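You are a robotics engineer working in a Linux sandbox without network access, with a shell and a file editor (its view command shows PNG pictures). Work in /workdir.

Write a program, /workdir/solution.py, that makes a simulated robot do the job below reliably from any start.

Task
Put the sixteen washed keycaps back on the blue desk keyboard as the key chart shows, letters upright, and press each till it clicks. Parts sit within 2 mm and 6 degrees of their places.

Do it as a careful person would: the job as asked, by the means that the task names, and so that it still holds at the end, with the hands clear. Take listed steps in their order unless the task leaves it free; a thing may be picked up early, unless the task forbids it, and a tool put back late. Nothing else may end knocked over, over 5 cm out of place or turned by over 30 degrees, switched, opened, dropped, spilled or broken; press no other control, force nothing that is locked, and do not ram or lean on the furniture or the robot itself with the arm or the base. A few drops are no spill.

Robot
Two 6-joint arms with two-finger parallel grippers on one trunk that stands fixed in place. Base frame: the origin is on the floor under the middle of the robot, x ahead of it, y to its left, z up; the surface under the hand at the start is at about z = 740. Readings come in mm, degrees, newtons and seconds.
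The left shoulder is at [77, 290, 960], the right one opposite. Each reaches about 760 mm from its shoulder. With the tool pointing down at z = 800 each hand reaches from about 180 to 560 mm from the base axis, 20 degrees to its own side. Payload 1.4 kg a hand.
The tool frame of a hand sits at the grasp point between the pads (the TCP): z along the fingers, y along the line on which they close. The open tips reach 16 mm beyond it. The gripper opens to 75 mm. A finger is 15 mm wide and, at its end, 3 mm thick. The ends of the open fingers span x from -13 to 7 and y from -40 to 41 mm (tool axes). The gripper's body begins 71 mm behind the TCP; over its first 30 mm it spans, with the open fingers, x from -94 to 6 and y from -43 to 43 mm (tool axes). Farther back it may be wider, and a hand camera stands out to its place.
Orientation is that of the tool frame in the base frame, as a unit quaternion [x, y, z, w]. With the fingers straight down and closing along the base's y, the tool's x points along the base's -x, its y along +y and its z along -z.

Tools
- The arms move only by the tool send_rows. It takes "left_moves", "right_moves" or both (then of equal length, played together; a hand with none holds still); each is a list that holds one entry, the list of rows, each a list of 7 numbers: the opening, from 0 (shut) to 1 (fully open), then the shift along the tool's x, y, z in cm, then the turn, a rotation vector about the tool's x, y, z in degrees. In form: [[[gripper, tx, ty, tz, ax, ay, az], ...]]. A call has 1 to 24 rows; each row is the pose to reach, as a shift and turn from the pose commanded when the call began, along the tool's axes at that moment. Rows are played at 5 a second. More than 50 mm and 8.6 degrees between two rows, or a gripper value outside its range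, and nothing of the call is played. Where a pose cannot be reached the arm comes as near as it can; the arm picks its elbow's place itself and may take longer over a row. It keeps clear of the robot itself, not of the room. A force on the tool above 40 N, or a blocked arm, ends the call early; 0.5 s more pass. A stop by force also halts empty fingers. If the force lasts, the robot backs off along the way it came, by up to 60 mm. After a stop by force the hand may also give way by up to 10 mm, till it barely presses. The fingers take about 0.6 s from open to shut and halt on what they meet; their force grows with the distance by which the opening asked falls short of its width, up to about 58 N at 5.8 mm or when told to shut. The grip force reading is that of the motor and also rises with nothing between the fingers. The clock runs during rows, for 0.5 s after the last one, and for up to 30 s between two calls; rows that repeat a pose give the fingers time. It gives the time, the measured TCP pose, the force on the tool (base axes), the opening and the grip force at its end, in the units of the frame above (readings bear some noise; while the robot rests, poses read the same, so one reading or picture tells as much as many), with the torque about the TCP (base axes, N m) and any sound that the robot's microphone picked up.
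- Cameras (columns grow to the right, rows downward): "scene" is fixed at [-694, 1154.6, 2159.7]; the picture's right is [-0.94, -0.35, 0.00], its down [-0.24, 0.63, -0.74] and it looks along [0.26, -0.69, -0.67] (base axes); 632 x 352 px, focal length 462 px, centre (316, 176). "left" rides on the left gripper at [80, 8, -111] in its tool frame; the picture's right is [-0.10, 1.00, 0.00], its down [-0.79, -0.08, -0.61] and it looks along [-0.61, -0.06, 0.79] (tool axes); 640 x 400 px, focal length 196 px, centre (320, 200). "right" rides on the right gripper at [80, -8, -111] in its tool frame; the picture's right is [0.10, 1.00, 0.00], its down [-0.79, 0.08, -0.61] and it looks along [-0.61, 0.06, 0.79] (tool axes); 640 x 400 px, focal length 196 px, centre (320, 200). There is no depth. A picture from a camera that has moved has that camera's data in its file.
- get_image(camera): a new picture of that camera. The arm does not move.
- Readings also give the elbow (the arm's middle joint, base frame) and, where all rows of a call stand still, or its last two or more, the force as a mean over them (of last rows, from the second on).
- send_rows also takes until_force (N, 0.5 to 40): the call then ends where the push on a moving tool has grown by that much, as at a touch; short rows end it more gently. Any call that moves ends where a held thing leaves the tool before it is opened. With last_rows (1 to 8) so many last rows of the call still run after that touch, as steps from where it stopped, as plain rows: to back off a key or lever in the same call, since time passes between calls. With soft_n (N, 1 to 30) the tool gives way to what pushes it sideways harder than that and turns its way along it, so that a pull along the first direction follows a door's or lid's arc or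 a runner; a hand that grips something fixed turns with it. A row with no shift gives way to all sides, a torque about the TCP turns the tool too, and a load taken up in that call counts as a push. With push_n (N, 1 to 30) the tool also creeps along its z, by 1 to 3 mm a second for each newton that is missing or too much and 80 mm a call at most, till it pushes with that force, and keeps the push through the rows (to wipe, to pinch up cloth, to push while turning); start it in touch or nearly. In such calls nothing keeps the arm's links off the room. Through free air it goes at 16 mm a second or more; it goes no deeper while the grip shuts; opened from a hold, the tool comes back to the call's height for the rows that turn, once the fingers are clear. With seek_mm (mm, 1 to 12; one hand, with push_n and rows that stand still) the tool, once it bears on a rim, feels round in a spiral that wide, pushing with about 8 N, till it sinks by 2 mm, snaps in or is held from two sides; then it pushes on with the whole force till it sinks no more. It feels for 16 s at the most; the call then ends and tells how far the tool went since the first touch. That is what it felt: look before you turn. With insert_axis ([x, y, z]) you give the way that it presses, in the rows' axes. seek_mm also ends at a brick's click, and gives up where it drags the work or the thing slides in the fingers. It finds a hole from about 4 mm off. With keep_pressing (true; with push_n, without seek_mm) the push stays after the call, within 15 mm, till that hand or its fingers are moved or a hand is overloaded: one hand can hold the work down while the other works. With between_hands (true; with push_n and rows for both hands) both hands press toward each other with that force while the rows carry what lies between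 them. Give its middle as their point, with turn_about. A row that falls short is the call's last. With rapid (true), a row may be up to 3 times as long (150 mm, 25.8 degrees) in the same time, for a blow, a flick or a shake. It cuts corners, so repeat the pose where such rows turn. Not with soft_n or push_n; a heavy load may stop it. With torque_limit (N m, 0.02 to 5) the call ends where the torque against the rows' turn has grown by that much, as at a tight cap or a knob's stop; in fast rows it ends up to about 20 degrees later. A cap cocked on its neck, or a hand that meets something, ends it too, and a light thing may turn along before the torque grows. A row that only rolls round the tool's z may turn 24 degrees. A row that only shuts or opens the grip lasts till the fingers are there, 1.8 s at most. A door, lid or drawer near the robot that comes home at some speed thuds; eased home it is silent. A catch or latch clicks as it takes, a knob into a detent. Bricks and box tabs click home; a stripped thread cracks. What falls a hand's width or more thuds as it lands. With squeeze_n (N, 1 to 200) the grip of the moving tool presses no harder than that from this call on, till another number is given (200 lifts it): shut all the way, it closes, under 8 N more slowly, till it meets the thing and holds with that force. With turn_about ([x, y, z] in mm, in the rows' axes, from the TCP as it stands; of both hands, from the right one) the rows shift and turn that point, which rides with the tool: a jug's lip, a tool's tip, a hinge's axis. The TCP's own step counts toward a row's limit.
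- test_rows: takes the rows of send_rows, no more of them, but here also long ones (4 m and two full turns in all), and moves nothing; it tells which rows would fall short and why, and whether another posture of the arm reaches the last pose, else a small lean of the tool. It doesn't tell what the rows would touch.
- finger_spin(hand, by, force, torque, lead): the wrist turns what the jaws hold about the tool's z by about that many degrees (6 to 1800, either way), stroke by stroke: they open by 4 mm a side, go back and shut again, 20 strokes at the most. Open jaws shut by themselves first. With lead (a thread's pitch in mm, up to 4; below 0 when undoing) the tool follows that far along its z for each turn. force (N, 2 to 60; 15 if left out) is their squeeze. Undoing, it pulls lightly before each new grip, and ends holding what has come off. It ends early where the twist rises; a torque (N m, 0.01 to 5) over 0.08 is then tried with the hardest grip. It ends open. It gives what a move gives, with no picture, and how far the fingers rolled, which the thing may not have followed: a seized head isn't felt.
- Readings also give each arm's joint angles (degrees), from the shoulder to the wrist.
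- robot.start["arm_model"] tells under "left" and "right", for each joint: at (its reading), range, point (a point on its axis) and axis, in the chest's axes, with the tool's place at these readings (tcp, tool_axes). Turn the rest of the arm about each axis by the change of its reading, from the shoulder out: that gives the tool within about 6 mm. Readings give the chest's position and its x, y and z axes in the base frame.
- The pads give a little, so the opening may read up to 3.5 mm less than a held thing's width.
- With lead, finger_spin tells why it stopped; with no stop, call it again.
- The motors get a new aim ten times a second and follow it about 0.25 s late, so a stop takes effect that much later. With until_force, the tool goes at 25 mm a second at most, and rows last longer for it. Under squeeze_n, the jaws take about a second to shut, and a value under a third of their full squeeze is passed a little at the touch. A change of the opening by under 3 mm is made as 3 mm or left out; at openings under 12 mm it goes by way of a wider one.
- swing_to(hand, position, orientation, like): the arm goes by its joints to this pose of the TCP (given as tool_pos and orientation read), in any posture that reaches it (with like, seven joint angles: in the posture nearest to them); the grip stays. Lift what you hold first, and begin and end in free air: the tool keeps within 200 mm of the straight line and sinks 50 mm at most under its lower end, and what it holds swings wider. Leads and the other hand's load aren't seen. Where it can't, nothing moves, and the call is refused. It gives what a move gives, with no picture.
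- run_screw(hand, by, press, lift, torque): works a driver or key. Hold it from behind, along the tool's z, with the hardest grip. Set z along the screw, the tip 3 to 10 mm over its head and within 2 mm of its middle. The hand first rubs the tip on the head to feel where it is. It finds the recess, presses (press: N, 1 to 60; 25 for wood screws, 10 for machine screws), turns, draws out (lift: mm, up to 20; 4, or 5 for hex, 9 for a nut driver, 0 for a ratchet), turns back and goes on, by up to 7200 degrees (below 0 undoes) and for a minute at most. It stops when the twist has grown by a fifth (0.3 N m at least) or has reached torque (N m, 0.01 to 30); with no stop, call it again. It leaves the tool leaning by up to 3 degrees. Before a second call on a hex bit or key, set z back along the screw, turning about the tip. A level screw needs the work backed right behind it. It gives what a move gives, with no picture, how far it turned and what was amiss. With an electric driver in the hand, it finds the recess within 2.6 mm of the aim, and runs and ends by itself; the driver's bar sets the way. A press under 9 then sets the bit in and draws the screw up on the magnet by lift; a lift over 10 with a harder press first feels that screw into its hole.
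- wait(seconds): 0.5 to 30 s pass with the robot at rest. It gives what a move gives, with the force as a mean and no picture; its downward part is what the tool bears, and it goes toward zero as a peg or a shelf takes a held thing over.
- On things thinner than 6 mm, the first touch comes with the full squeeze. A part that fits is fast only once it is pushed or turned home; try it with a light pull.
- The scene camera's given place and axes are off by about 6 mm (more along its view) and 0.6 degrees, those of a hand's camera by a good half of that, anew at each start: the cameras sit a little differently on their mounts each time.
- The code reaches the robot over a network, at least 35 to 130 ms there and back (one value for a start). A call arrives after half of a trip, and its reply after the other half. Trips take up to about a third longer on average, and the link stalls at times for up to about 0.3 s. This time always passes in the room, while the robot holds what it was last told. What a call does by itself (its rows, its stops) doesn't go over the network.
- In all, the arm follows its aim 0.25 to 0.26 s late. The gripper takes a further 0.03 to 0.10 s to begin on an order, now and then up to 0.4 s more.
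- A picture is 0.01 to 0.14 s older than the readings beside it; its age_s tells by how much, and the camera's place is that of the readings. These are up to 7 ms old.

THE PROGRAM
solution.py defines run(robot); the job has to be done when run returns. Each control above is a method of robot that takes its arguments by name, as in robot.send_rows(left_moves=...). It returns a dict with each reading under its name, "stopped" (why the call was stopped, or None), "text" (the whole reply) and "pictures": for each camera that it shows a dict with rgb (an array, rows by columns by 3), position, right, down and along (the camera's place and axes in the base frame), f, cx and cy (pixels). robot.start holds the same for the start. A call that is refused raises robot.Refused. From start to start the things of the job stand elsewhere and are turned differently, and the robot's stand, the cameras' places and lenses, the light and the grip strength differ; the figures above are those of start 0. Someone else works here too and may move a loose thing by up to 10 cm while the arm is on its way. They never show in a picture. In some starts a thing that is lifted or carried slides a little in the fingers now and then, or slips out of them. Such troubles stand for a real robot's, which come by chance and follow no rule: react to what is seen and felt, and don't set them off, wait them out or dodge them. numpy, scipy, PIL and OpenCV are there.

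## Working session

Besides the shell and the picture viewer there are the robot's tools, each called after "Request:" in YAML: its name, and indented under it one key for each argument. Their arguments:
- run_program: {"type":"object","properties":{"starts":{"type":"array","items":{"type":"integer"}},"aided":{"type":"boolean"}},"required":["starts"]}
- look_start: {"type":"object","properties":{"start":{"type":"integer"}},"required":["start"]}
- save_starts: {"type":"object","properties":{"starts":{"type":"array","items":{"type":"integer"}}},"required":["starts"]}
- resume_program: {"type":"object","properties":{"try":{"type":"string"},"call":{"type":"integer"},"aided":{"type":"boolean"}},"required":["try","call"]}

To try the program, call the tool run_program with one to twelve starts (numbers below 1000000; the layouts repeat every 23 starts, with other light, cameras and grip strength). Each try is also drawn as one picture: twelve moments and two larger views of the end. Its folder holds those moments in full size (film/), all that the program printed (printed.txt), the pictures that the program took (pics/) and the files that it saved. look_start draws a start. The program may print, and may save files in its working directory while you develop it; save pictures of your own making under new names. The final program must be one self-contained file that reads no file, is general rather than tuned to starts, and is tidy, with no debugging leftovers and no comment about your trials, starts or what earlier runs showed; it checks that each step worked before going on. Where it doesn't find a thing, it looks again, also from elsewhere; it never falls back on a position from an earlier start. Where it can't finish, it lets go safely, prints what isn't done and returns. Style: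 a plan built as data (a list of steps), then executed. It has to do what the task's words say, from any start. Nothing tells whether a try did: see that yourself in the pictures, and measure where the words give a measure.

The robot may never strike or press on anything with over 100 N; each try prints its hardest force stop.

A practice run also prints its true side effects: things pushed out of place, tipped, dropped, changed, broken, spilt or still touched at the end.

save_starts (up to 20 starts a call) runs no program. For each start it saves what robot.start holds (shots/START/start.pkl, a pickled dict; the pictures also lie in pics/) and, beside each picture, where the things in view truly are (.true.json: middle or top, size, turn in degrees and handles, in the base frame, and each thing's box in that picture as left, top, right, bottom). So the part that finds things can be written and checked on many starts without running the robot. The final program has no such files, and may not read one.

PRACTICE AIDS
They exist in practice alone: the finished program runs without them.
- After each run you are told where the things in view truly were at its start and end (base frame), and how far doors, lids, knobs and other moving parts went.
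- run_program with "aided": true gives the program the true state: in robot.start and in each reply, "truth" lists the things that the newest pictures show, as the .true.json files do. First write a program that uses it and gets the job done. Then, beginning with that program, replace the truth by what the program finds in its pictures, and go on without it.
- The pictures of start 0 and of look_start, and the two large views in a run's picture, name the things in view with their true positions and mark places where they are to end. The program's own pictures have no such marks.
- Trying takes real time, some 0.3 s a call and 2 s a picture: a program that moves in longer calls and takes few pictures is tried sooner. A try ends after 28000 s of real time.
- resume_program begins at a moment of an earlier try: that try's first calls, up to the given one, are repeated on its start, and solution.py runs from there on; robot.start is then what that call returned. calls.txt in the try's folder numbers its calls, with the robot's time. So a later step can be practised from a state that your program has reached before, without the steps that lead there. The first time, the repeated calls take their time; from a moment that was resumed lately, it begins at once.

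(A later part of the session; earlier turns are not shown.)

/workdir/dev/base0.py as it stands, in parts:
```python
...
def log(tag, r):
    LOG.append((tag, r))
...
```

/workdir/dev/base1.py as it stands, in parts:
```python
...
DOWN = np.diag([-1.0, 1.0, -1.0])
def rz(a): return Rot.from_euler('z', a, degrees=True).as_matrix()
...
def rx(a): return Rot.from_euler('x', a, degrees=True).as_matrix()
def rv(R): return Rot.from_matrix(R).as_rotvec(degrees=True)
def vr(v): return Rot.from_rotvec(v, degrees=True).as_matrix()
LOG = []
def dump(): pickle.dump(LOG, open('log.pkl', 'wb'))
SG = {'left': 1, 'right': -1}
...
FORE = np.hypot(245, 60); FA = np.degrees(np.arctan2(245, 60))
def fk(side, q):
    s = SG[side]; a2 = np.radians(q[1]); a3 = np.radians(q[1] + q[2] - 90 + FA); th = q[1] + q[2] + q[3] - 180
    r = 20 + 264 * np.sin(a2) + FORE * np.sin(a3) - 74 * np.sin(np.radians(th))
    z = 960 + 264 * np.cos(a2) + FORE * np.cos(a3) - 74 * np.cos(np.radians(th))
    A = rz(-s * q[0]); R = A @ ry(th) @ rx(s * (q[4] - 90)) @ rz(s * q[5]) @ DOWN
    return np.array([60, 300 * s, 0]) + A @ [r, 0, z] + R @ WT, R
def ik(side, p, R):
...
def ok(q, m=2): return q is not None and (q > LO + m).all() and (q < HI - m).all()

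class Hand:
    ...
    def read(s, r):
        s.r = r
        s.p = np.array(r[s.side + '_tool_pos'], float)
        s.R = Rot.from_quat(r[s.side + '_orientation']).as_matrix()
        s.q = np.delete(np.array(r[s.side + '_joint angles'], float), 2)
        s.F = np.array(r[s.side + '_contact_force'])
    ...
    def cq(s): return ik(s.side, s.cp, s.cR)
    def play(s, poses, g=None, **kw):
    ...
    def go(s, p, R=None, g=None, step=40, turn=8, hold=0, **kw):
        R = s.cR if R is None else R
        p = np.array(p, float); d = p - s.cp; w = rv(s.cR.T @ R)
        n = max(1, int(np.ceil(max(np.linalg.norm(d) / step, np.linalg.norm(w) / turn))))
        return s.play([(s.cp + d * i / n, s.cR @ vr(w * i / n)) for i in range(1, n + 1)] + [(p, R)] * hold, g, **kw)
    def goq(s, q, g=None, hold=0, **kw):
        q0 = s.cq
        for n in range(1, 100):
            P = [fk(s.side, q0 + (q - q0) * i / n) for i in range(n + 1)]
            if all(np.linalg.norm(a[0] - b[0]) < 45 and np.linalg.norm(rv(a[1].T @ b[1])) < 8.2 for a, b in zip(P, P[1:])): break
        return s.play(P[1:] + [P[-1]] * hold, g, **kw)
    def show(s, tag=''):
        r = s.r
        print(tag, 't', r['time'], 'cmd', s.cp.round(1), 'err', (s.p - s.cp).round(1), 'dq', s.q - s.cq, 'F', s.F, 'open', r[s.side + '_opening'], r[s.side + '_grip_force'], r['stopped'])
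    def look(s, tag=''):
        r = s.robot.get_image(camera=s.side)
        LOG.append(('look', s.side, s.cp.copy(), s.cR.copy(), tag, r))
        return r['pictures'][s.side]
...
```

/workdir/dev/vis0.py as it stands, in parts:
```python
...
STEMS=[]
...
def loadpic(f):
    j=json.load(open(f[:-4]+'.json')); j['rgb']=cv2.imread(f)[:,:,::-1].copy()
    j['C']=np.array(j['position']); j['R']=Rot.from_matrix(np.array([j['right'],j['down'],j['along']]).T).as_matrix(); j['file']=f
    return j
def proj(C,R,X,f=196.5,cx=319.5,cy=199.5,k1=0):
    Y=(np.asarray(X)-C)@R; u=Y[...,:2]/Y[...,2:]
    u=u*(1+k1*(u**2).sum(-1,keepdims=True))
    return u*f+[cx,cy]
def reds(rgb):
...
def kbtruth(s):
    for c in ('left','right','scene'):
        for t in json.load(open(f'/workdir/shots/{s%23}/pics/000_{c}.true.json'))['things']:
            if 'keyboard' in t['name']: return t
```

View /workdir/v/a.png

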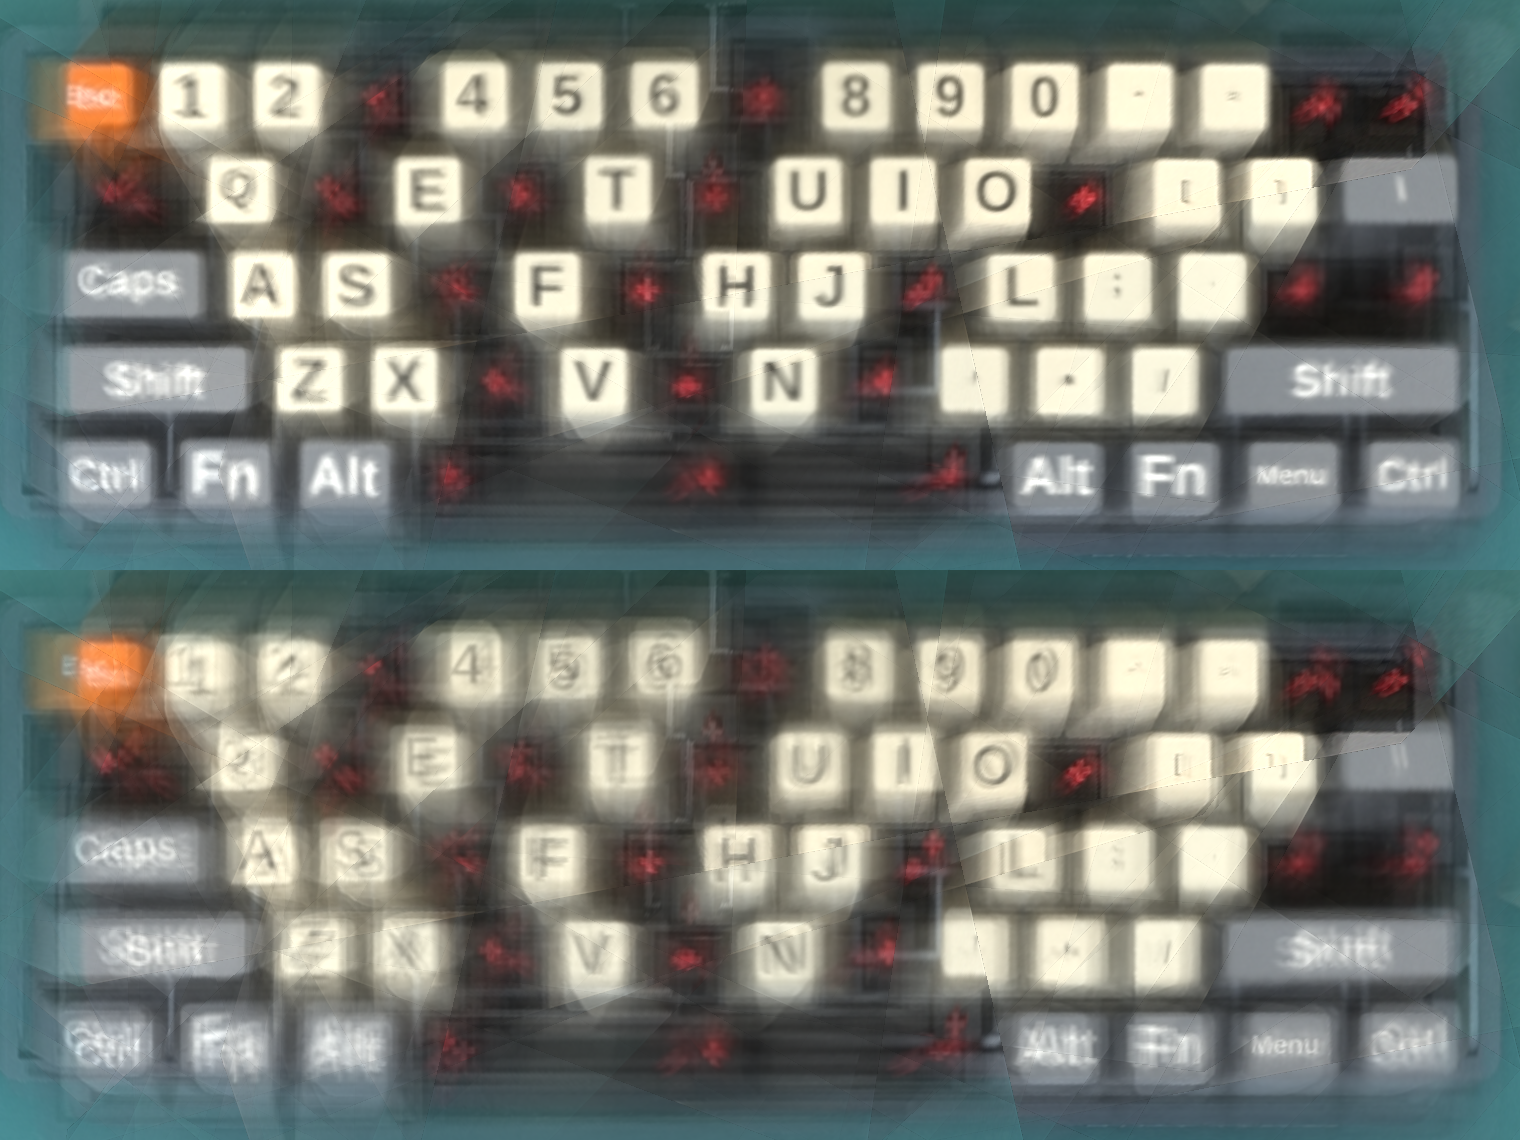

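```bash
cd /workdir; cat > /tmp/t4.py <<'E'
exec(open('/workdir/dev/vis0.py').read())
V=pickle.load(open('/workdir/dev/views.pkl','rb'))
LG=pickle.load(open('/workdir/runs/005_start7/log.pkl','rb'))
looks=[]
for i,e in enumerate(LG):
    if e[0]=='look':
        r=LG[i-1][5]; side=e[1]; p=e[5]['pictures'][side]
        q=np.delete(np.array(r[side+'_joint angles']),2); cq=ik(side,e[2],e[3])
        qp=np.delete(np.array(LG[i-2][5][side+'_joint angles']),2)
        looks.append((side,np.array(p['position']),q,cq,qp,np.array(r[side+'_tool_pos']),Rot.from_quat(r[side+'_orientation']).as_matrix(),p))
# nominal mount
for side in SG:
    L=[l for l in looks if l[0]==side]
    print(side,np.mean([l[6].T@(l[1]-l[5]) for l in L],0)); print(np.mean([l[6].T@np.array([l[7]['right'],l[7]['down'],l[7]['along']]).T for l in L],0).round(4).tolist())
MC={s:np.array([80,8*SG[s],-111.]) for s in SG}
def links(side,q):
    a2=np.radians(q[1]); a3=np.radians(q[1]+q[2]-90+FA); th=np.radians(q[1]+q[2]+q[3]-180)
    r3=264*np.sin(a2); r4=r3+FORE*np.sin(a3); rw=r4-74*np.sin(th)
    p,R=fk(side,q); A=rz(-SG[side]*q[0]); 
    com=A.T@(p+R@[-35,0,-100]-[60,300*SG[side],0]); rc=com[0]-20
    m2,m3,m4,m5=1.5,1.0,0.8,1.0
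    t4=m5*(rc-r4)+0.4*(rw-r4); t3=m3*(r4-r3)/2+(m4)*(r4-r3)+m5*(rc-r3)+0.4*(rw-r3); t2=t3+(m3+m4+m5+0.4)*r3+m2*r3/2
    return np.array([0,t2,t3,t4,m5*com[1]*-SG[side],0])*9.81e-3
for s,side in ((7,'left'),(7,'right'),(3,'left'),(17,'left')):
    W=[v for v in V if v['s']==s and side in v['file']]
    D=[]
    Rm=np.mean([l[6].T@np.array([l[7]['right'],l[7]['down'],l[7]['along']]).T for l in looks if l[0]==side],0); Rm=Rot.from_matrix(Rm).as_matrix()
    Cm=np.mean([l[6].T@(l[1]-l[5]) for l in looks if l[0]==side],0)
    for v in W:
        p=loadpic(v['file']); Rt=p['R']@Rm.T; q=ik(side,p['C']-Rt@Cm,Rt)
        D.append((q,v,links(side,q)))
    t=kbtruth(s)
    def res(x,use):
        K=rz(t['yaw']+x[2]); c=np.array([t['centre'][0]+x[0],t['centre'][1]+x[1],767.]); o=[]
        for q,v,tau in D:
            qq=q+x[3:9]
            if use>0: qq=qq+x[15:21]*tau
            p,R=fk(side,qq); C=p+R@(Cm+x[9:12]); Rc=R@vr(x[12:15])@Rm
            o.append(np.r_[c+K@v['C']-C, 3*rv(K@v['R']@Rc.T)])
        return np.r_[np.ravel(o), x[:3]/.4*.3, x[3:9]/3*.3,x[9:12]/2*.3,x[12:15]/.3*.3,x[15:21]/2*.3]
    for use in (0,1):
        r=least_squares(res,np.zeros(21),args=(use,),loss='soft_l1'); e=r.fun[:6*len(D)].reshape(-1,6)/[1,1,1,3,3,3]
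        print(s,side,use,'rms',np.sqrt((e**2).mean(0)),'kb',r.x[:3],'off',r.x[3:9],'cam',r.x[9:15],'comp',r.x[15:21])
    if (s,side)==(7,'left'):
        x=r.x;K=rz(t['yaw']+x[2]); c=np.array([t['centre'][0]+x[0],t['centre'][1]+x[1],767.])
        for q,v,tau in D:
            Rt=K@v['R']@Rm.T@vr(x[12:15]).T; qt=ik(side,c+K@v['C']-Rt@(Cm+x[9:12]),Rt)
            l=min(looks,key=lambda l:np.abs(l[2]-q).sum())
            print(q.round(0),qt-q,tau[1:5],(l[2]-l[3]).round(1))
E
python3 /tmp/t4.py
```

```text
left [  80.46    7.86 -110.33]
[[-0.0974, -0.7869, -0.6093], [0.9953, -0.0772, -0.0595], [-0.0002, -0.6122, 0.7907]]
right [  80.46   -7.94 -111.07]
[[0.0975, -0.7872, -0.609], [0.9952, 0.0771, 0.0598], [-0.0001, -0.6119, 0.7909]]
7 left 0 rms [0.7  0.76 1.19 0.22 0.22 0.17] kb [-0.87  0.59  0.07] off [-0.68  0.6  -0.27  0.99  0.02  1.62] cam [ 6.17  0.05 -1.57 -0.14 -0.03 -0.  ] comp [0. 0. 0. 0. 0. 0.]
7 left 1 rms [0.7  0.64 0.82 0.19 0.21 0.17] kb [-1.28  0.79  0.12] off [-0.67 -1.4   1.56  1.31  0.04  1.69] cam [ 6.39  0.11  0.61 -0.16 -0.02 -0.01] comp [ 0.    0.12 -0.29  0.29  0.41  0.  ]
[ 23.  31. 103.  27.  99.  28.] [-0.85  0.03 -0.25  1.37 -0.18  1.5 ] [11.5   6.15  0.44 -0.07] [-0.2 -0.5 -0.4  0.5 -0.3 -0.3]
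[42. 71. 33. 68. 94. 24.] [-0.67  1.27 -1.83  2.11  0.5   1.6 ] [16.51  6.83  0.15 -0.01] [-0.   1.3 -0.7  0.7  0.4  0.2]
[ 38.  38.  89.  50.  71. -84.] [-0.44  0.34 -0.54  1.59  0.29  1.83] [12.51  6.2   0.07  0.13] [-0.  -1.1 -0.3  0.6  0.5  0.1]
[ 19.  33. 102.  45.  90.  78.] [-0.72  0.06 -0.48  1.6  -0.18  1.41] [11.27  5.75  0.    0.09] [ 0.2 -1.   0.   0.4 -0.4 -0.3]
[ 50.  63.  45.  71.  90. -96.] [-0.69  0.99 -1.05  1.79  0.05  1.8 ] [15.81  6.68  0.02 -0.09] [-0.2 -0.7 -0.4  0.7 -0.2  0.5]
[38. 48. 75. 46. 90.  2.] [-0.49  0.29 -0.33  1.23  0.32  1.56] [14.1   6.54  0.23 -0.  ] [ 0.3 -0.7 -1.1  1.  -0.1 -0.2]
[ 41.  51.  66.  63.  90. -49.] [-0.75  0.67 -0.78  1.42 -0.03  1.76] [14.42  6.47 -0.04 -0.07] [-0.1 -0.5 -0.8  0.6  0.2  0.6]
[32. 59. 53. 68. 90. 75.] [-0.58  0.61 -0.99  1.75  0.22  1.62] [15.35  6.62 -0.    0.08] [ 0.3 -1.3  0.2  0.6  0.2 -0.3]
[ 40.  47.  72.  65. 109. 104.] [-0.44  0.09  0.05  1.08  0.23  1.92] [13.83  6.34 -0.1  -0.13] [ 0.2 -1.  -0.2  0.2 -0.6 -0.5]
[  36.   35.   96.   54.   72. -108.] [-0.43 -0.08  0.1   0.9   0.29  1.99] [11.65  5.83 -0.12  0.13] [ 0.1 -1.2 -0.1  0.2  0.5  0.3]
[32. 47. 73. 59. 89. 21.] [-0.65 -0.04  0.12  0.75  0.5   1.87] [13.87  6.35 -0.06  0.04] [-0.1 -0.9 -0.   0.2 -0.5 -0.2]
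[ 48.  52.  65.  63.  90. -71.] [-0.68  0.45 -0.18  1.11 -0.    1.82] [14.53  6.51 -0.01 -0.08] [-0.1 -1.1 -0.2  0.5 -0.2  0.3]
[37. 50. 68. 41. 93.  9.] [-0.42  0.17 -0.1   1.18  0.23  1.44] [14.83  6.97  0.51 -0.02] [ 0.3 -0.4 -1.1  0.5 -0.3 -0.3]
[34. 50. 70. 59. 90. 81.] [-0.67  0.57 -0.91  1.89  0.23  1.54] [14.24  6.41  0.01  0.08] [ 0.3 -0.9 -0.8  1.   0.5 -0.4]
[ 22.  46.  80.  54.  90. 101.] [-0.76  0.1  -0.38  1.5  -0.02  1.52] [13.52  6.22  0.03  0.08] [ 0.1 -1.1  0.1  0.4  0.3 -0.6]
[ 38.  54.  60.  67. 109.  96.] [-0.52  0.29 -0.31  1.38  0.04  1.82] [14.8   6.53 -0.03 -0.13] [ 0.1 -1.  -0.2  0.5 -0.5 -0.5]
[ 48.  65.  42.  73.  80. -88.] [-0.72  0.84 -0.82  1.54  0.3   1.83] [15.93  6.68  0.    0.02] [-0.2 -0.2 -0.1  0.2  0.5  0.3]
[  41.   48.   76.   55.   90. -113.] [-0.75  0.16  0.11  1.03 -0.01  1.84] [13.91  6.32  0.06 -0.09] [-0.2 -1.1 -0.1  0.5  0.4  0.5]
[ 42.  66.  41.  72.  90. -84.] [-0.78  1.19 -1.68  1.98 -0.04  1.72] [16.04  6.67  0.   -0.09] [-0.2  0.2 -2.4  1.9  0.3 -0.5]
[ 57.  29. 110.  41.  89. -45.] [-0.81  0.31 -0.18  1.31  0.15  1.67] [10.34  5.44 -0.04 -0.05] [-0.1 -1.1 -0.1  0.5 -0.6  0.3]
7 right 0 rms [0.88 1.13 0.82 0.19 0.21 0.17] kb [12.49  1.83  0.84] off [ 1.01 -0.14  0.93 -5.03  1.3  -2.59] cam [ 1.58 -3.03 -4.63 -0.1  -0.21  0.11] comp [0. 0. 0. 0. 0. 0.]
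7 right 1 rms [0.8  1.17 0.78 0.18 0.25 0.17] kb [9.5  1.78 1.  ] off [ 1.21 -1.36 -1.66 -4.96  1.25 -2.55] cam [ 1.75 -3.09 -1.36 -0.12 -0.26  0.11] comp [0.   0.02 0.53 0.1  1.12 0.  ]
3 left 0 rms [0.82 1.11 0.6  0.13 0.22 0.16] kb [-1.25  0.8   0.56] off [ 0.52  0.53 -0.85  1.44  2.96  2.38] cam [ 2.09 -1.52 -4.56  0.33 -0.13  0.06] comp [0. 0. 0. 0. 0. 0.]
3 left 1 rms [0.82 1.09 0.55 0.14 0.22 0.16] kb [-1.6   0.95  0.58] off [ 0.54 -0.49 -0.1   1.48  2.95  2.42] cam [ 2.23 -1.47 -3.73  0.33 -0.13  0.05] comp [ 0.    0.06 -0.1   0.09  0.11  0.  ]
17 left 0 rms [0.84 1.08 1.06 0.27 0.25 0.21] kb [-4.29  1.14  0.65] off [-0.51  0.89 -0.5   2.17  0.91  2.51] cam [-1.02 -0.58  0.42  0.01  0.04  0.  ] comp [0. 0. 0. 0. 0. 0.]
17 left 1 rms [0.88 1.02 0.94 0.25 0.24 0.21] kb [-4.88  1.17  0.59] off [-0.46 -0.49  2.04  2.43  0.91  2.5 ] cam [-0.76 -0.56  2.87  0.01  0.1   0.  ] comp [-0.    0.07 -0.39  0.15  1.5   0.  ]
```

```bash
cd /workdir; cat dev/base1.py > solution.py; cat >> solution.py <<'E'
def run(robot):
    LOG.append(('start', robot.start))
    L = Hand(robot, 'left'); R = Hand(robot, 'right')
    L.goq(ik('left', [380, 60, 880], rz(30) @ DOWN), hold=2)
    z = np.array([0.5, 0.866, 0]); x = np.array([0.866, -0.5, 0]) ; Rr = np.array([x, np.cross(z, x), z]).T
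    L.goq(ik('left', [400, 60, 900], rz(-30) @ DOWN), hold=2)
    for Rr in (np.array([x, np.cross(z, x), z]).T, np.array([-x, np.cross(z, -x), z]).T):
        p = np.array([400, 60, 900]) - Rr @ [80, -8, 20]
        q = ik('right', p, Rr); print(p, q)
        if ok(q): break
    R.goq(q, g=0, hold=3); R.show(); R.look('side')
    L.go(L.cp, g=0.0, hold=4); R.look('side'); L.look('fingers')
    for g in (0.1, 0.2, 0.3, 0.5, 0.75, 1):
        L.go(L.cp, g=g, hold=3); L.look('fingers')
    L.go(L.cp, g=0.25, hold=3); R.look('side')
    R.goq(ik('right', [300, -400, 950], DOWN))
    # friction of single joints
    q0 = ik('left', [430, 60, 815], DOWN); L.goq(q0, hold=2); L.look('h')
    for j in range(6):
        for d in (0.5, 1, 1.5, 2, 2.5, 2, 1.5, 1, 0.5, 0, -0.5, -1, -1.5, -1, -0.5, 0):
            q = q0.copy(); q[j] += d * (0.5 if j == 0 else 1) * (-1 if j in (1, 2) else 1)
            L.play([fk('left', q)] * 2); L.look('h%d' % j)
    dump()
E
```

```text
(no output)
```

Request:
run_program:
  starts: [7]

```text
start 7: the program ran to its end; ended at 127 s after 216 calls; force stops 0; side effects: none; picture: runs/006_start7/film.png
truly, at the start (base frame, mm): blue desk keyboard middle [416.0, 27.0, 753.0], turned -91.0 degrees; three keycap middle [273.0, -252.0, 745.0], turned -71.0 degrees; seven keycap middle [507.0, 49.0, 745.0], turned -119.0 degrees; back keycap middle [392.0, -319.0, 745.0], turned -92.0 degrees; tab keycap middle [264.0, -182.0, 745.0], turned 124.0 degrees; letter w keycap middle [581.0, -112.0, 745.0], turned -38.0 degrees; letter r keycap middle [544.0, 252.0, 745.0], turned 160.0 degrees; letter y keycap middle [495.0, 240.0, 745.0], turned 114.0 degrees; letter p keycap middle [308.0, -158.0, 745.0], turned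 -175.0 degrees; letter d keycap middle [595.0, 236.0, 745.0], turned -61.0 degrees; letter g keycap middle [268.0, 67.0, 745.0], turned -105.0 degrees; letter k keycap middle [460.0, -152.0, 745.0], turned 137.0 degrees; enter keycap middle [417.0, 294.0, 745.0], turned 106.0 degrees; letter c keycap middle [519.0, 141.0, 745.0], turned 124.0 degrees; letter b keycap middle [415.0, -183.0, 745.0], turned -3.0 degrees; letter m keycap middle [329.0, 316.0, 745.0], turned -64.0 degrees
truly, at the end (base frame, mm): blue desk keyboard middle [416.0, 27.0, 753.0], turned -91.0 degrees; three keycap middle [273.0, -252.0, 745.0], turned -71.0 degrees; seven keycap middle [507.0, 49.0, 745.0], turned -119.0 degrees; back keycap middle [392.0, -319.0, 745.0], turned -92.0 degrees; tab keycap middle [264.0, -182.0, 745.0], turned 124.0 degrees; letter w keycap middle [581.0, -112.0, 745.0], turned -38.0 degrees; letter r keycap middle [544.0, 252.0, 745.0], turned 160.0 degrees; letter y keycap middle [495.0, 240.0, 745.0], turned 114.0 degrees; letter p keycap middle [308.0, -158.0, 745.0], turned -175.0 degrees; letter d keycap middle [595.0, 236.0, 745.0], turned -61.0 degrees; letter g keycap middle [268.0, 67.0, 745.0], turned -105.0 degrees; letter k keycap middle [460.0, -152.0, 745.0], turned 137.0 degrees; enter keycap middle [417.0, 294.0, 745.0], turned 106.0 degrees; letter c keycap middle [519.0, 141.0, 745.0], turned 124.0 degrees; letter b keycap middle [415.0, -183.0, 745.0], turned -3.0 degrees; letter m keycap middle [329.0, 316.0, 745.0], turned -64.0 degrees
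[320.72  82.68 892.  ] [  61.85   45.83  145.14 -100.98   91.85  -90.  ]
[459.28   2.68 908.  ] [ 21.1   46.44 125.35 -81.79  51.1   90.  ]
 t 6.0 cmd [459.3   2.7 908. ] err [-169.2  -38.2   35.1] dq [ 21.8  -27.74 -34.45 146.69  37.2  -43.1 ] F [-1.9 -0.7  0.8] open 0.0 44.3 None
```

```bash
cd /workdir; cat > /tmp/t5.py <<'E'
exec(open('/workdir/dev/vis0.py').read())
LG=pickle.load(open('/workdir/runs/006_start7/log.pkl','rb'))
n=0
for e in LG[1:30]:
    if e[0]=='move':
        r=e[5]; t=[l for l in r['text'].split('\n') if not l.startswith(('left_','right_','chest','head'))]
        print(e[1],e[2],r[e[1]+'_tool_pos'],r[e[1]+'_joint angles'],t)
E
python3 /tmp/t5.py
```

```text
left [380.  60. 880.] [378.1, 63.6, 885.2] [31.0, 34.8, 0.0, 80.8, 64.7, 89.7, 60.7] ['time: 2.4', "left joints allow a turn about the tool's z of: [60.0, -50.0]"]
left [400.  60. 900.] [402.3, 60.7, 903.0] [34.4, 44.5, 0.0, 60.3, 74.3, 89.8, 4.9] ['time: 5.0', "left joints allow a turn about the tool's z of: [10.0, -110.0]"]
right [459.28   2.68 908.  ] [290.1, -35.5, 943.1] [42.9, 18.7, 0.0, 90.9, 64.9, 88.3, 46.9] ['time: 6.0', 'right hand out of reach, approached as far as the arm can: row 2 (row 2: the arm would meet the other arm; short by 39.0 mm and 8.0 degrees)', "right joints allow a turn about the tool's z of: [70.0, 0.0]"]
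left [400.  60. 900.] [401.6, 59.1, 903.0] [34.6, 44.5, 0.0, 60.2, 74.2, 89.9, 4.9] ['time: 8.0', "left joints allow a turn about the tool's z of: [0.0, -110.0]"]
left [400.  60. 900.] [400.8, 59.6, 903.0] [34.7, 44.5, 0.0, 60.2, 74.4, 89.9, 4.9] ['time: 9.8', "left joints allow a turn about the tool's z of: [0.0, -110.0]"]
left [400.  60. 900.] [401.5, 60.1, 903.2] [34.5, 44.5, 0.0, 60.2, 74.3, 89.9, 5.0] ['time: 12.1', "left joints allow a turn about the tool's z of: [0.0, -110.0]"]
left [400.  60. 900.] [401.3, 59.9, 903.2] [34.6, 44.5, 0.0, 60.2, 74.3, 89.9, 5.0] ['time: 13.8', "left joints allow a turn about the tool's z of: [0.0, -110.0]"]
left [400.  60. 900.] [401.3, 59.9, 903.2] [34.6, 44.5, 0.0, 60.2, 74.3, 89.9, 5.0] ['time: 15.4', "left joints allow a turn about the tool's z of: [0.0, -110.0]"]
left [400.  60. 900.] [401.5, 60.1, 903.2] [34.5, 44.5, 0.0, 60.2, 74.3, 89.9, 5.0] ['time: 17.1', "left joints allow a turn about the tool's z of: [0.0, -110.0]"]
left [400.  60. 900.] [401.5, 60.0, 903.2] [34.5, 44.5, 0.0, 60.2, 74.3, 89.9, 5.0] ['time: 18.9', "left joints allow a turn about the tool's z of: [0.0, -110.0]"]
left [400.  60. 900.] [401.4, 60.0, 903.2] [34.5, 44.5, 0.0, 60.2, 74.3, 89.9, 5.0] ['time: 20.8', "left joints allow a turn about the tool's z of: [0.0, -110.0]"]
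right [ 300. -400.  950.] [290.2, -35.9, 940.8] [42.8, 19.1, 0.0, 91.0, 64.9, 88.3, 46.9] ['time: 21.6', 'right hand out of reach, approached as far as the arm can: row 1 (row 1: the arm would meet the other arm; short by 29.0 mm and 7.0 degrees)', "right joints allow a turn about the tool's z of: [70.0, 0.0]"]
left [430.  60. 815.] [429.6, 57.3, 824.9] [30.4, 52.7, 0.0, 63.5, 63.0, 89.9, 29.9] ['time: 23.4', "left joints allow a turn about the tool's z of: [50.0, -90.0]"]
left [428.95  58.39 815.  ] [429.0, 57.1, 823.7] [30.5, 52.9, 0.0, 63.5, 63.0, 89.9, 30.1] ['time: 24.5', "left joints allow a turn about the tool's z of: [50.0, -90.0]"]
left [427.89  56.78 815.  ] [428.2, 56.5, 822.2] [30.6, 53.1, 0.0, 63.5, 63.0, 89.9, 30.0] ['time: 25.5', "left joints allow a turn about the tool's z of: [50.0, -90.0]"]
left [426.83  55.18 815.  ] [427.5, 55.6, 822.2] [30.7, 53.1, 0.0, 63.4, 63.0, 89.9, 30.1] ['time: 26.6', "left joints allow a turn about the tool's z of: [50.0, -90.0]"]
```

```bash
cd /workdir; cat >> dev/vis0.py <<'E'
XS=np.array([(x,y,-4.) for x,y,_ in STEMS])
MR={s:Rot.from_matrix(np.array([[-0.0974*SG[s],-0.787,-0.609],[0.9953,-0.0772*SG[s],-0.0596*SG[s]],[0,-0.612,0.7908]])).as_matrix() for s in SG}
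def picd(p):
    p=dict(p); p['C']=np.array(p['position']); p['R']=Rot.from_matrix(np.array([p['right'],p['down'],p['along']]).T).as_matrix(); return p
def stempose(p,t,X=XS):
    K=rz(t['yaw']); c=np.array([*t['centre'][:2],766.]); C=K.T@(p['C']-c); R=K.T@p['R']
    pts=reds(p['rgb']); uv=proj(C,R,X); best=None
    for i in range(len(X)):
        for d in pts-uv[i]:
            if np.hypot(*d)>30: continue
            D=np.linalg.norm((uv+d)[:,None]-pts,axis=2).min(1); sc=np.exp(-D**2/50).sum()
            if best is None or sc>best[0]: best=(sc,d)
    if best is None: return None
    uv=uv+best[1]; x=np.zeros(6)
    for th in (9,6,3,1.5,0.7):
        D=np.linalg.norm(uv[:,None]-pts,axis=2); j=D.argmin(1); g=D.min(1)<th
        if g.sum()<6: return None
        r=least_squares(lambda x:(proj(C+x[:3],vr(x[3:])@R,X[g])-pts[j[g]]).ravel(),x,loss='soft_l1',f_scale=.3); x=r.x
        uv=proj(C+x[:3],vr(x[3:])@R,X)
    return c+K@(C+x[:3]),K@vr(x[3:])@R,g.sum()
E
cat > /tmp/t5.py <<'E'
exec(open('/workdir/dev/vis0.py').read())
LG=pickle.load(open('/workdir/runs/006_start7/log.pkl','rb')); t=kbtruth(7)
rows={}
for i,e in enumerate(LG):
    if e[0]=='look' and e[4].startswith('h') and len(e[4])>1:
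        j=int(e[4][1]); r=LG[i-1][5]; p=picd(e[5]['pictures']['left'])
        q=np.delete(np.array(r['left_joint angles']),2); cq=ik('left',e[2],e[3])
        C,R,n=stempose(p,t); Rt=R@MR['left'].T; qt=ik('left',C-Rt@[86.6,7.9,-111],Rt)
        rows.setdefault(j,[]).append((cq[j],q[j],qt[j]-q[j],*(np.array(r['left_contact_force']))))
np.set_printoptions(linewidth=250)
for j in rows:
    a=np.array(rows[j]); print('J',j+1); print(a[:,0]-a[0,0]); print(a[:,1]-a[0,0]); print(a[:,2])
    if j in(1,2): print(a[:,3:].T.round(0))
E
python3 /tmp/t5.py
```

```text
J 1
[ 0.    0.25  0.5   0.75  1.    0.75  0.5   0.25  0.   -0.25 -0.5  -0.75 -1.   -0.75 -0.5  -0.25]
[ 0.15  0.25  0.35  0.45  0.75  0.65  0.55  0.35  0.15  0.05 -0.15 -0.45 -0.75 -0.65 -0.55 -0.45]
[-0.52 -0.62 -0.69 -0.74 -0.83 -0.7  -0.52 -0.51 -0.38 -0.48 -0.42 -0.45 -0.49 -0.58 -0.68 -0.75]
J 2
[ 0.  -0.5 -1.  -1.5 -2.  -1.5 -1.  -0.5  0.   0.5  1.   1.5  2.   1.5  1.   0.5]
[-0.18 -0.18 -0.18 -0.68 -1.18 -1.18 -1.18 -1.08 -0.88  0.02  0.02  0.92  0.92  1.02  1.02  1.02]
[1.04 0.97 1.09 1.13 1.08 1.15 0.97 1.06 1.15 1.05 1.28 0.79 0.73 0.79 0.72 1.13]
[[ 1.  3. -1.  3.  5.  7. -0. -3. -4. -4. -2. -6.  0. -5. -4. -1.]
 [-1. -1.  1. -2. -2. -4.  1.  2.  2.  2.  2.  3. -1.  3.  2.  1.]
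 [ 0. -1. -2. -1. -1. -1. -0.  1.  1.  1.  1. -0.  1.  1. -0. -0.]]
J 3
[ 0.  -0.5 -1.  -1.5 -2.  -1.5 -1.  -0.5  0.   0.5  1.   1.5  2.   1.5  1.   0.5]
[ 0.27  0.07 -0.33 -0.73 -1.93 -1.13 -1.13 -0.73 -0.03  0.47  1.17  1.37  2.37  2.17  0.97  0.87]
[-1.56 -1.39 -1.25 -1.41 -1.9  -1.89 -1.64 -2.24 -1.97 -1.62 -1.09 -1.38 -1.15 -1.68 -1.75 -1.77]
[[-0. -2.  6.  3. -2.  4.  2.  3. -3.  2.  3.  3.  0. -1.  0.  3.]
 [-0.  2. -3. -2.  2. -2. -2. -2.  3. -1. -2. -2. -0.  1. -0. -1.]
 [-1. -1. -2. -0. -1. -0.  0.  0. -1.  0.  0.  0. -1. -2.  0. -1.]]
J 4
[ 0.   0.5  1.   1.5  2.   1.5  1.   0.5  0.  -0.5 -1.  -1.5 -2.  -1.5 -1.  -0.5]
[-0.39 -0.29  0.31  1.21  1.61  1.51  1.11  0.91  0.91  0.01 -0.19 -0.69 -1.79 -1.69 -1.69 -1.59]
[1.81 1.75 1.27 1.61 1.17 1.38 1.89 2.1  1.49 1.7  1.86 1.61 1.61 1.55 1.12 1.74]
J 5
[ 0.   0.5  1.   1.5  2.   1.5  1.   0.5  0.  -0.5 -1.  -1.5 -2.  -1.5 -1.  -0.5]
[-0.4 -0.1  0.6  0.9  1.5  1.4  1.2  0.9  0.4  0.4 -0.2 -0.9 -1.5 -1.4 -1.3 -1. ]
[0.31 0.3  0.35 0.4  0.45 0.4  0.62 0.75 0.44 0.48 0.44 0.57 0.63 0.56 0.36 0.25]
J 6
[ 0.   0.5  1.   1.5  2.   1.5  1.   0.5  0.  -0.5 -1.  -1.5 -2.  -1.5 -1.  -0.5]
[-0.1 -0.   0.6  1.2  1.7  1.7  1.4  0.8  0.2  0.2 -0.4 -0.9 -1.5 -1.4 -1.1 -0.8]
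[1.57 1.6  1.58 1.63 1.71 1.68 1.77 1.67 1.8  1.78 1.71 1.65 1.71 1.61 1.62 1.69]
```

```bash
cd /workdir; cat > /tmp/t5.py <<'E'
exec(open('/workdir/dev/vis0.py').read())
LG=pickle.load(open('/workdir/runs/006_start7/log.pkl','rb')); t=kbtruth(7)
ims=[]
for i,e in enumerate(LG):
    if e[0]=='look' and e[4]=='fingers':
        p=picd(e[5]['pictures']['left']); r=LG[i-1][5]; w=r['left_opening']; print(w)
        x0,y0,S=240,150,5
        im=cv2.resize(np.clip(p['rgb'][y0:y0+130,x0:x0+160,::-1]*1.8,0,255).astype(np.uint8),None,fx=S,fy=S,interpolation=cv2.INTER_CUBIC)
        for sg in (-1,1):
          for X in ([0,sg*w/2,0],[0,sg*w/2,16],[7,sg*w/2,16],[-13,sg*w/2,16]):
            uv=proj(np.array([80.46,7.86,-110.33]),MR['left'],np.array(X,float)); cv2.circle(im,tuple(((uv-[x0,y0]+.5)*S).astype(int)),2,(0,255,255),-1)
        ims.append(im)
cv2.imwrite('/workdir/v/a.png',np.vstack([np.hstack([ims[0],ims[3]]),np.hstack([ims[4],ims[6]])]))
E
python3 /tmp/t5.py
```

```text
Traceback (most recent call last):
  File "/tmp/t5.py", line 6, in <module>
    p=picd(e[5]['pictures']['left']); r=LG[i-1][5]; w=r['left_opening']; print(w)
                                                      ~^^^^^^^^^^^^^^^^
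KeyError: 'left_opening'
```

View /workdir/v/a.png

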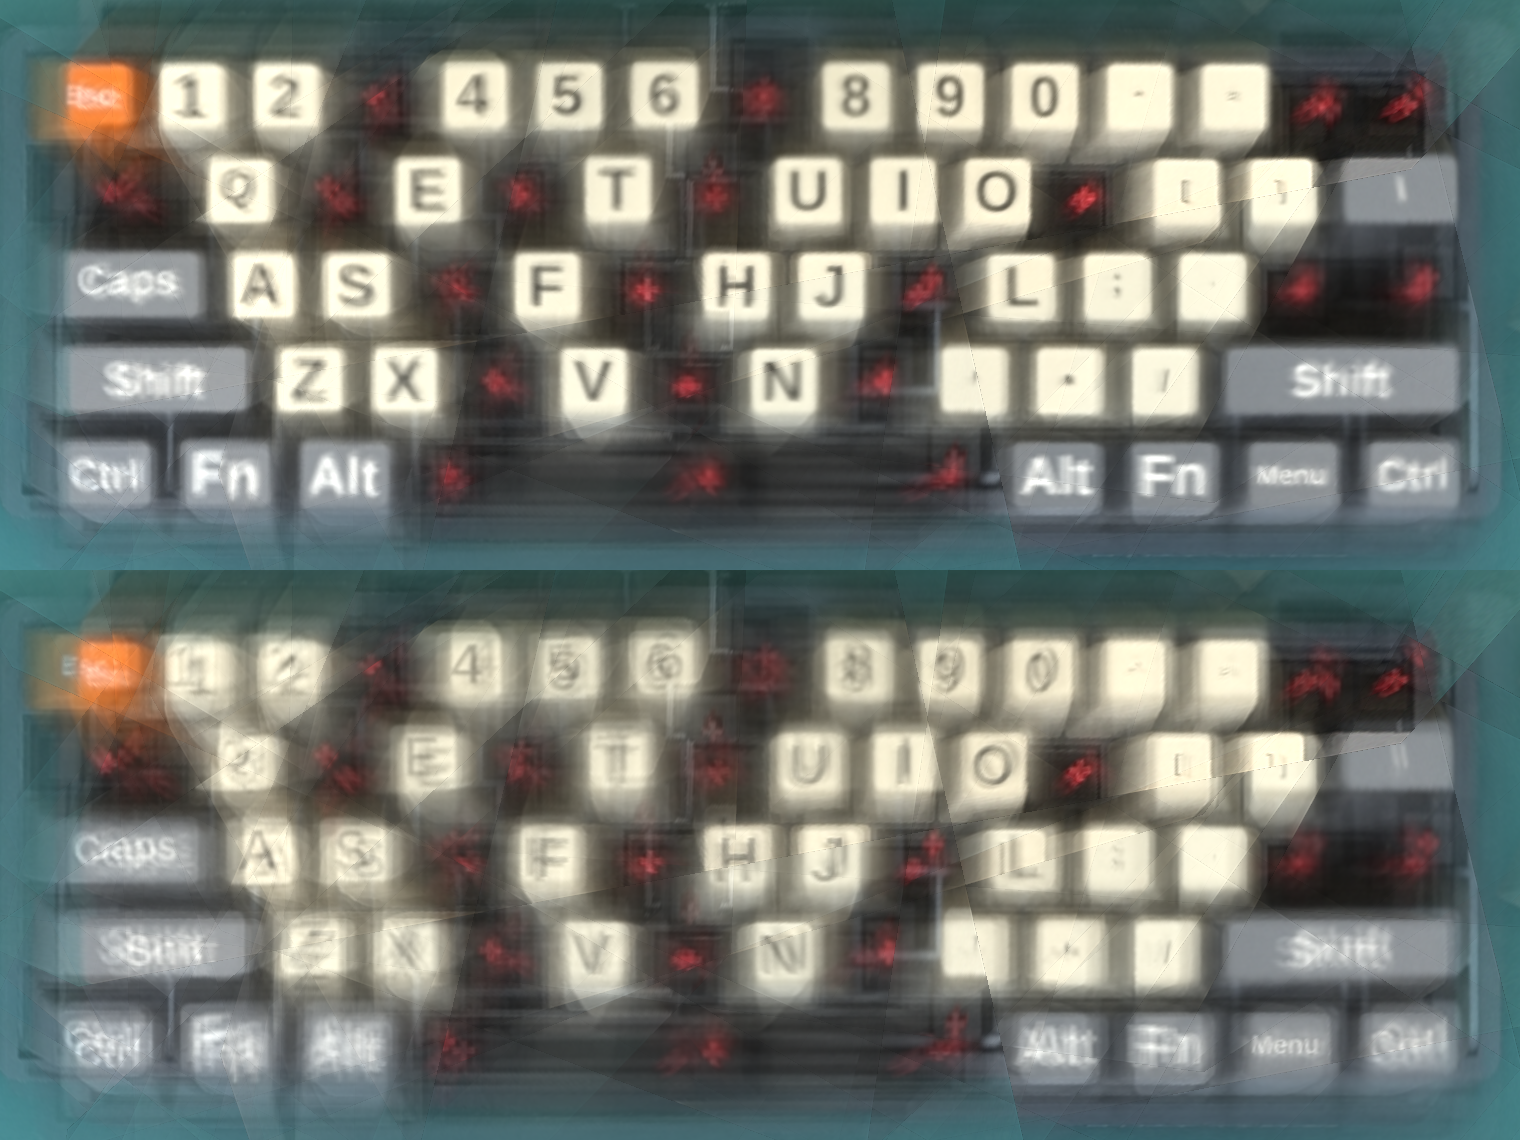

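```bash
cd /workdir; sed -i "s/r=LG\[i-1\]\[5\]; w=/r=[m for m in LG[:i] if m[0]=='move'][-1][5]; w=/; s/x0,y0,S=240,150,5/x0,y0,S=240,155,4/; s/y0+130/y0+90/" /tmp/t5.py; python3 /tmp/t5.py
cat dev/base1.py > solution.py; cat >> solution.py <<'E'
def run(robot):
    LOG.append(('start', robot.start))
    L = Hand(robot, 'left'); R = Hand(robot, 'right')
    R.goq(ik('right', [400, -300, 900], rz(60) @ DOWN), g=0, hold=2)
    L.goq(ik('left', [400, 30, 830], rz(0) @ DOWN), g=0.25, hold=2)
    for y in (-200, -170, -150, -130, -110):
        Rr = rx(50) @ rz(180 - 90) @ DOWN @ rz(90)
        Rr = rx(55) @ rz(0) @ DOWN
        r = R.goq(ik('right', [470, y + 60, 830], Rr), hold=2); R.show(); R.look('side')
        if 'out of reach' in r['text']: print(r['text'][:300]); break
    dump()
E
```

```text
0.0
8.0
15.0
22.0
37.1
56.0
74.9
```

View /workdir/v/a.png

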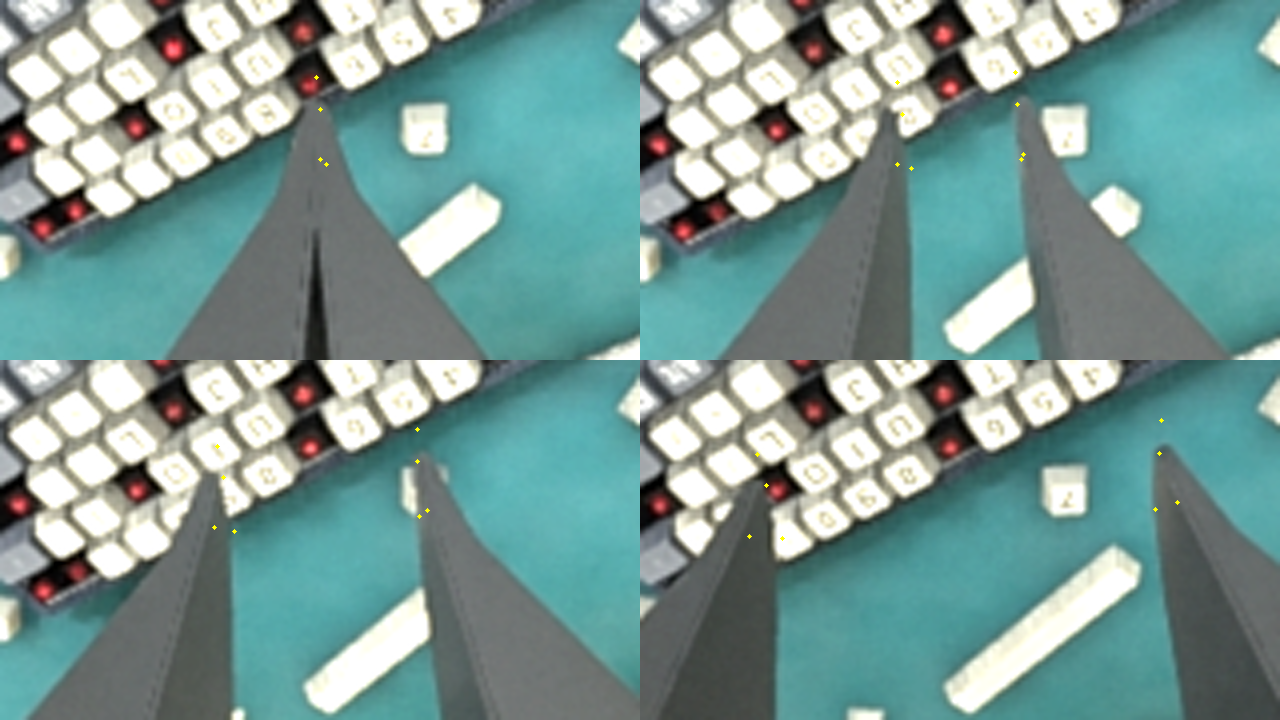

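Request:
run_program:
  starts: [7]

```text
start 7: the program ran to its end; ended at 14 s after 12 calls; force stops 0; side effects: none; picture: runs/007_start7/film.png
truly, at the start (base frame, mm): blue desk keyboard middle [416.0, 27.0, 753.0], turned -91.0 degrees; three keycap middle [273.0, -252.0, 745.0], turned -71.0 degrees; seven keycap middle [507.0, 49.0, 745.0], turned -119.0 degrees; back keycap middle [392.0, -319.0, 745.0], turned -92.0 degrees; tab keycap middle [264.0, -182.0, 745.0], turned 124.0 degrees; letter w keycap middle [581.0, -112.0, 745.0], turned -38.0 degrees; letter r keycap middle [544.0, 252.0, 745.0], turned 160.0 degrees; letter y keycap middle [495.0, 240.0, 745.0], turned 114.0 degrees; letter p keycap middle [308.0, -158.0, 745.0], turned -175.0 degrees; letter d keycap middle [595.0, 236.0, 745.0], turned -61.0 degrees; letter g keycap middle [268.0, 67.0, 745.0], turned -105.0 degrees; letter k keycap middle [460.0, -152.0, 745.0], turned 137.0 degrees; enter keycap middle [417.0, 294.0, 745.0], turned 106.0 degrees; letter c keycap middle [519.0, 141.0, 745.0], turned 124.0 degrees; letter b keycap middle [415.0, -183.0, 745.0], turned -3.0 degrees; letter m keycap middle [329.0, 316.0, 745.0], turned -64.0 degrees
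truly, at the end (base frame, mm): blue desk keyboard middle [416.0, 27.0, 753.0], turned -91.0 degrees; three keycap middle [273.0, -252.0, 745.0], turned -71.0 degrees; seven keycap middle [507.0, 49.0, 745.0], turned -119.0 degrees; back keycap middle [392.0, -319.0, 745.0], turned -92.0 degrees; tab keycap middle [264.0, -182.0, 745.0], turned 124.0 degrees; letter w keycap middle [581.0, -112.0, 745.0], turned -38.0 degrees; letter r keycap middle [544.0, 252.0, 745.0], turned 160.0 degrees; letter y keycap middle [495.0, 240.0, 745.0], turned 114.0 degrees; letter p keycap middle [308.0, -158.0, 745.0], turned -175.0 degrees; letter d keycap middle [595.0, 236.0, 745.0], turned -61.0 degrees; letter g keycap middle [268.0, 67.0, 745.0], turned -105.0 degrees; letter k keycap middle [460.0, -152.0, 745.0], turned 137.0 degrees; enter keycap middle [417.0, 294.0, 745.0], turned 106.0 degrees; letter c keycap middle [519.0, 141.0, 745.0], turned 124.0 degrees; letter b keycap middle [415.0, -183.0, 745.0], turned -3.0 degrees; letter m keycap middle [329.0, 316.0, 745.0], turned -64.0 degrees
 t 8.4 cmd [ 470. -140.  830.] err [-3.6  0.9  3.1] dq [ 0.3  -0.82  0.38  0.8   0.49 -0.72] F [-3.9  0.4  0.6] open 0.0 43.8 None
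 t 9.6 cmd [ 470. -110.  830.] err [ 3.9 -1.8  5. ] dq [-0.26 -0.26 -0.91  0.7   0.04 -0.77] F [ 1.2 -1.1  0.5] open 0.0 44.4 None
 t 10.9 cmd [470. -90. 830.] err [ 1.8 -0.5  4.5] dq [-0.13 -0.16 -0.62  0.78 -0.45 -0.72] F [-0.1 -0.4  1.1] open 0.0 43.6 None
 t 12.2 cmd [470. -70. 830.] err [ 1.4 -0.5  5.1] dq [-0.17 -0.3  -0.41  0.62 -0.56 -0.7 ] F [-0.1  0.4  1.2] open 0.0 43.5 None
 t 13.5 cmd [470. -50. 830.] err [ 0.2 -0.5  6.1] dq [-0.17 -0.69  0.14  0.3  -0.58 -0.7 ] F [ 0.9 -1.   1.4] open 0.0 43.5 None
```

```bash
cd /workdir; python3 - <<'E'
import cv2,glob,numpy as np
f=sorted(glob.glob('runs/007_start7/pics/*_right.png'))
a=cv2.imread(f[-1]); b=cv2.imread(f[-3])
cv2.imwrite('v/a.png',np.hstack([b,a]))
E
```

```text
(no output)
```

View /workdir/v/a.png

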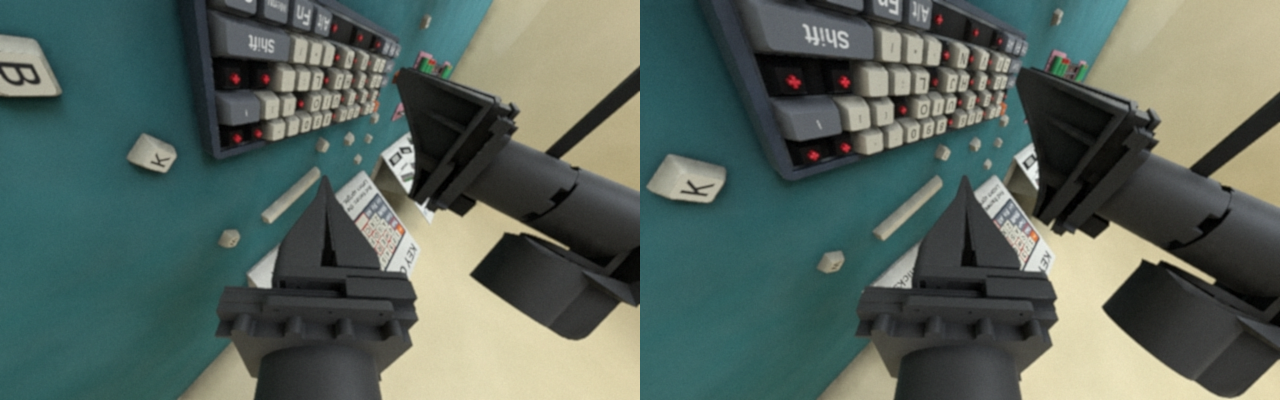

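```bash
cd /workdir; cat > /tmp/t5.py <<'E'
exec(open('/workdir/dev/vis0.py').read())
LG=pickle.load(open('/workdir/runs/007_start7/log.pkl','rb'))
e=LG[-1]; r=LG[-2][5]; p=picd(e[5]['pictures']['right'])
P=np.array(r['left_tool_pos']); R=Rot.from_quat(r['left_orientation']).as_matrix()
S=6; gx,gz=np.meshgrid(np.arange(-110,50,1/S),np.arange(-90,40,1/S))
# correct camera by the stems
C,Rc,n=stempose(p,kbtruth(7)) or (p['C'],p['R'],0); print(n,C-p['C'])
X=np.dstack([gx,gx*0-11,gz])@R.T+P
uv=proj(p['C'],p['R'],X).astype(np.float32)
im=cv2.remap(np.clip(p['rgb'][:,:,::-1]*1.8,0,255).astype(np.uint8),uv[...,0],uv[...,1],cv2.INTER_CUBIC)
for x in range(-110,50,10):
  for z in range(-90,40,10): cv2.circle(im,((x+110)*S,(z+90)*S),1+2*(x==0 and z==0),(0,255,255),-1)
cv2.imwrite('/workdir/v/a.png',im)
E
python3 /tmp/t5.py
```

```text
17 [-10.52  -2.64 -11.75]
```

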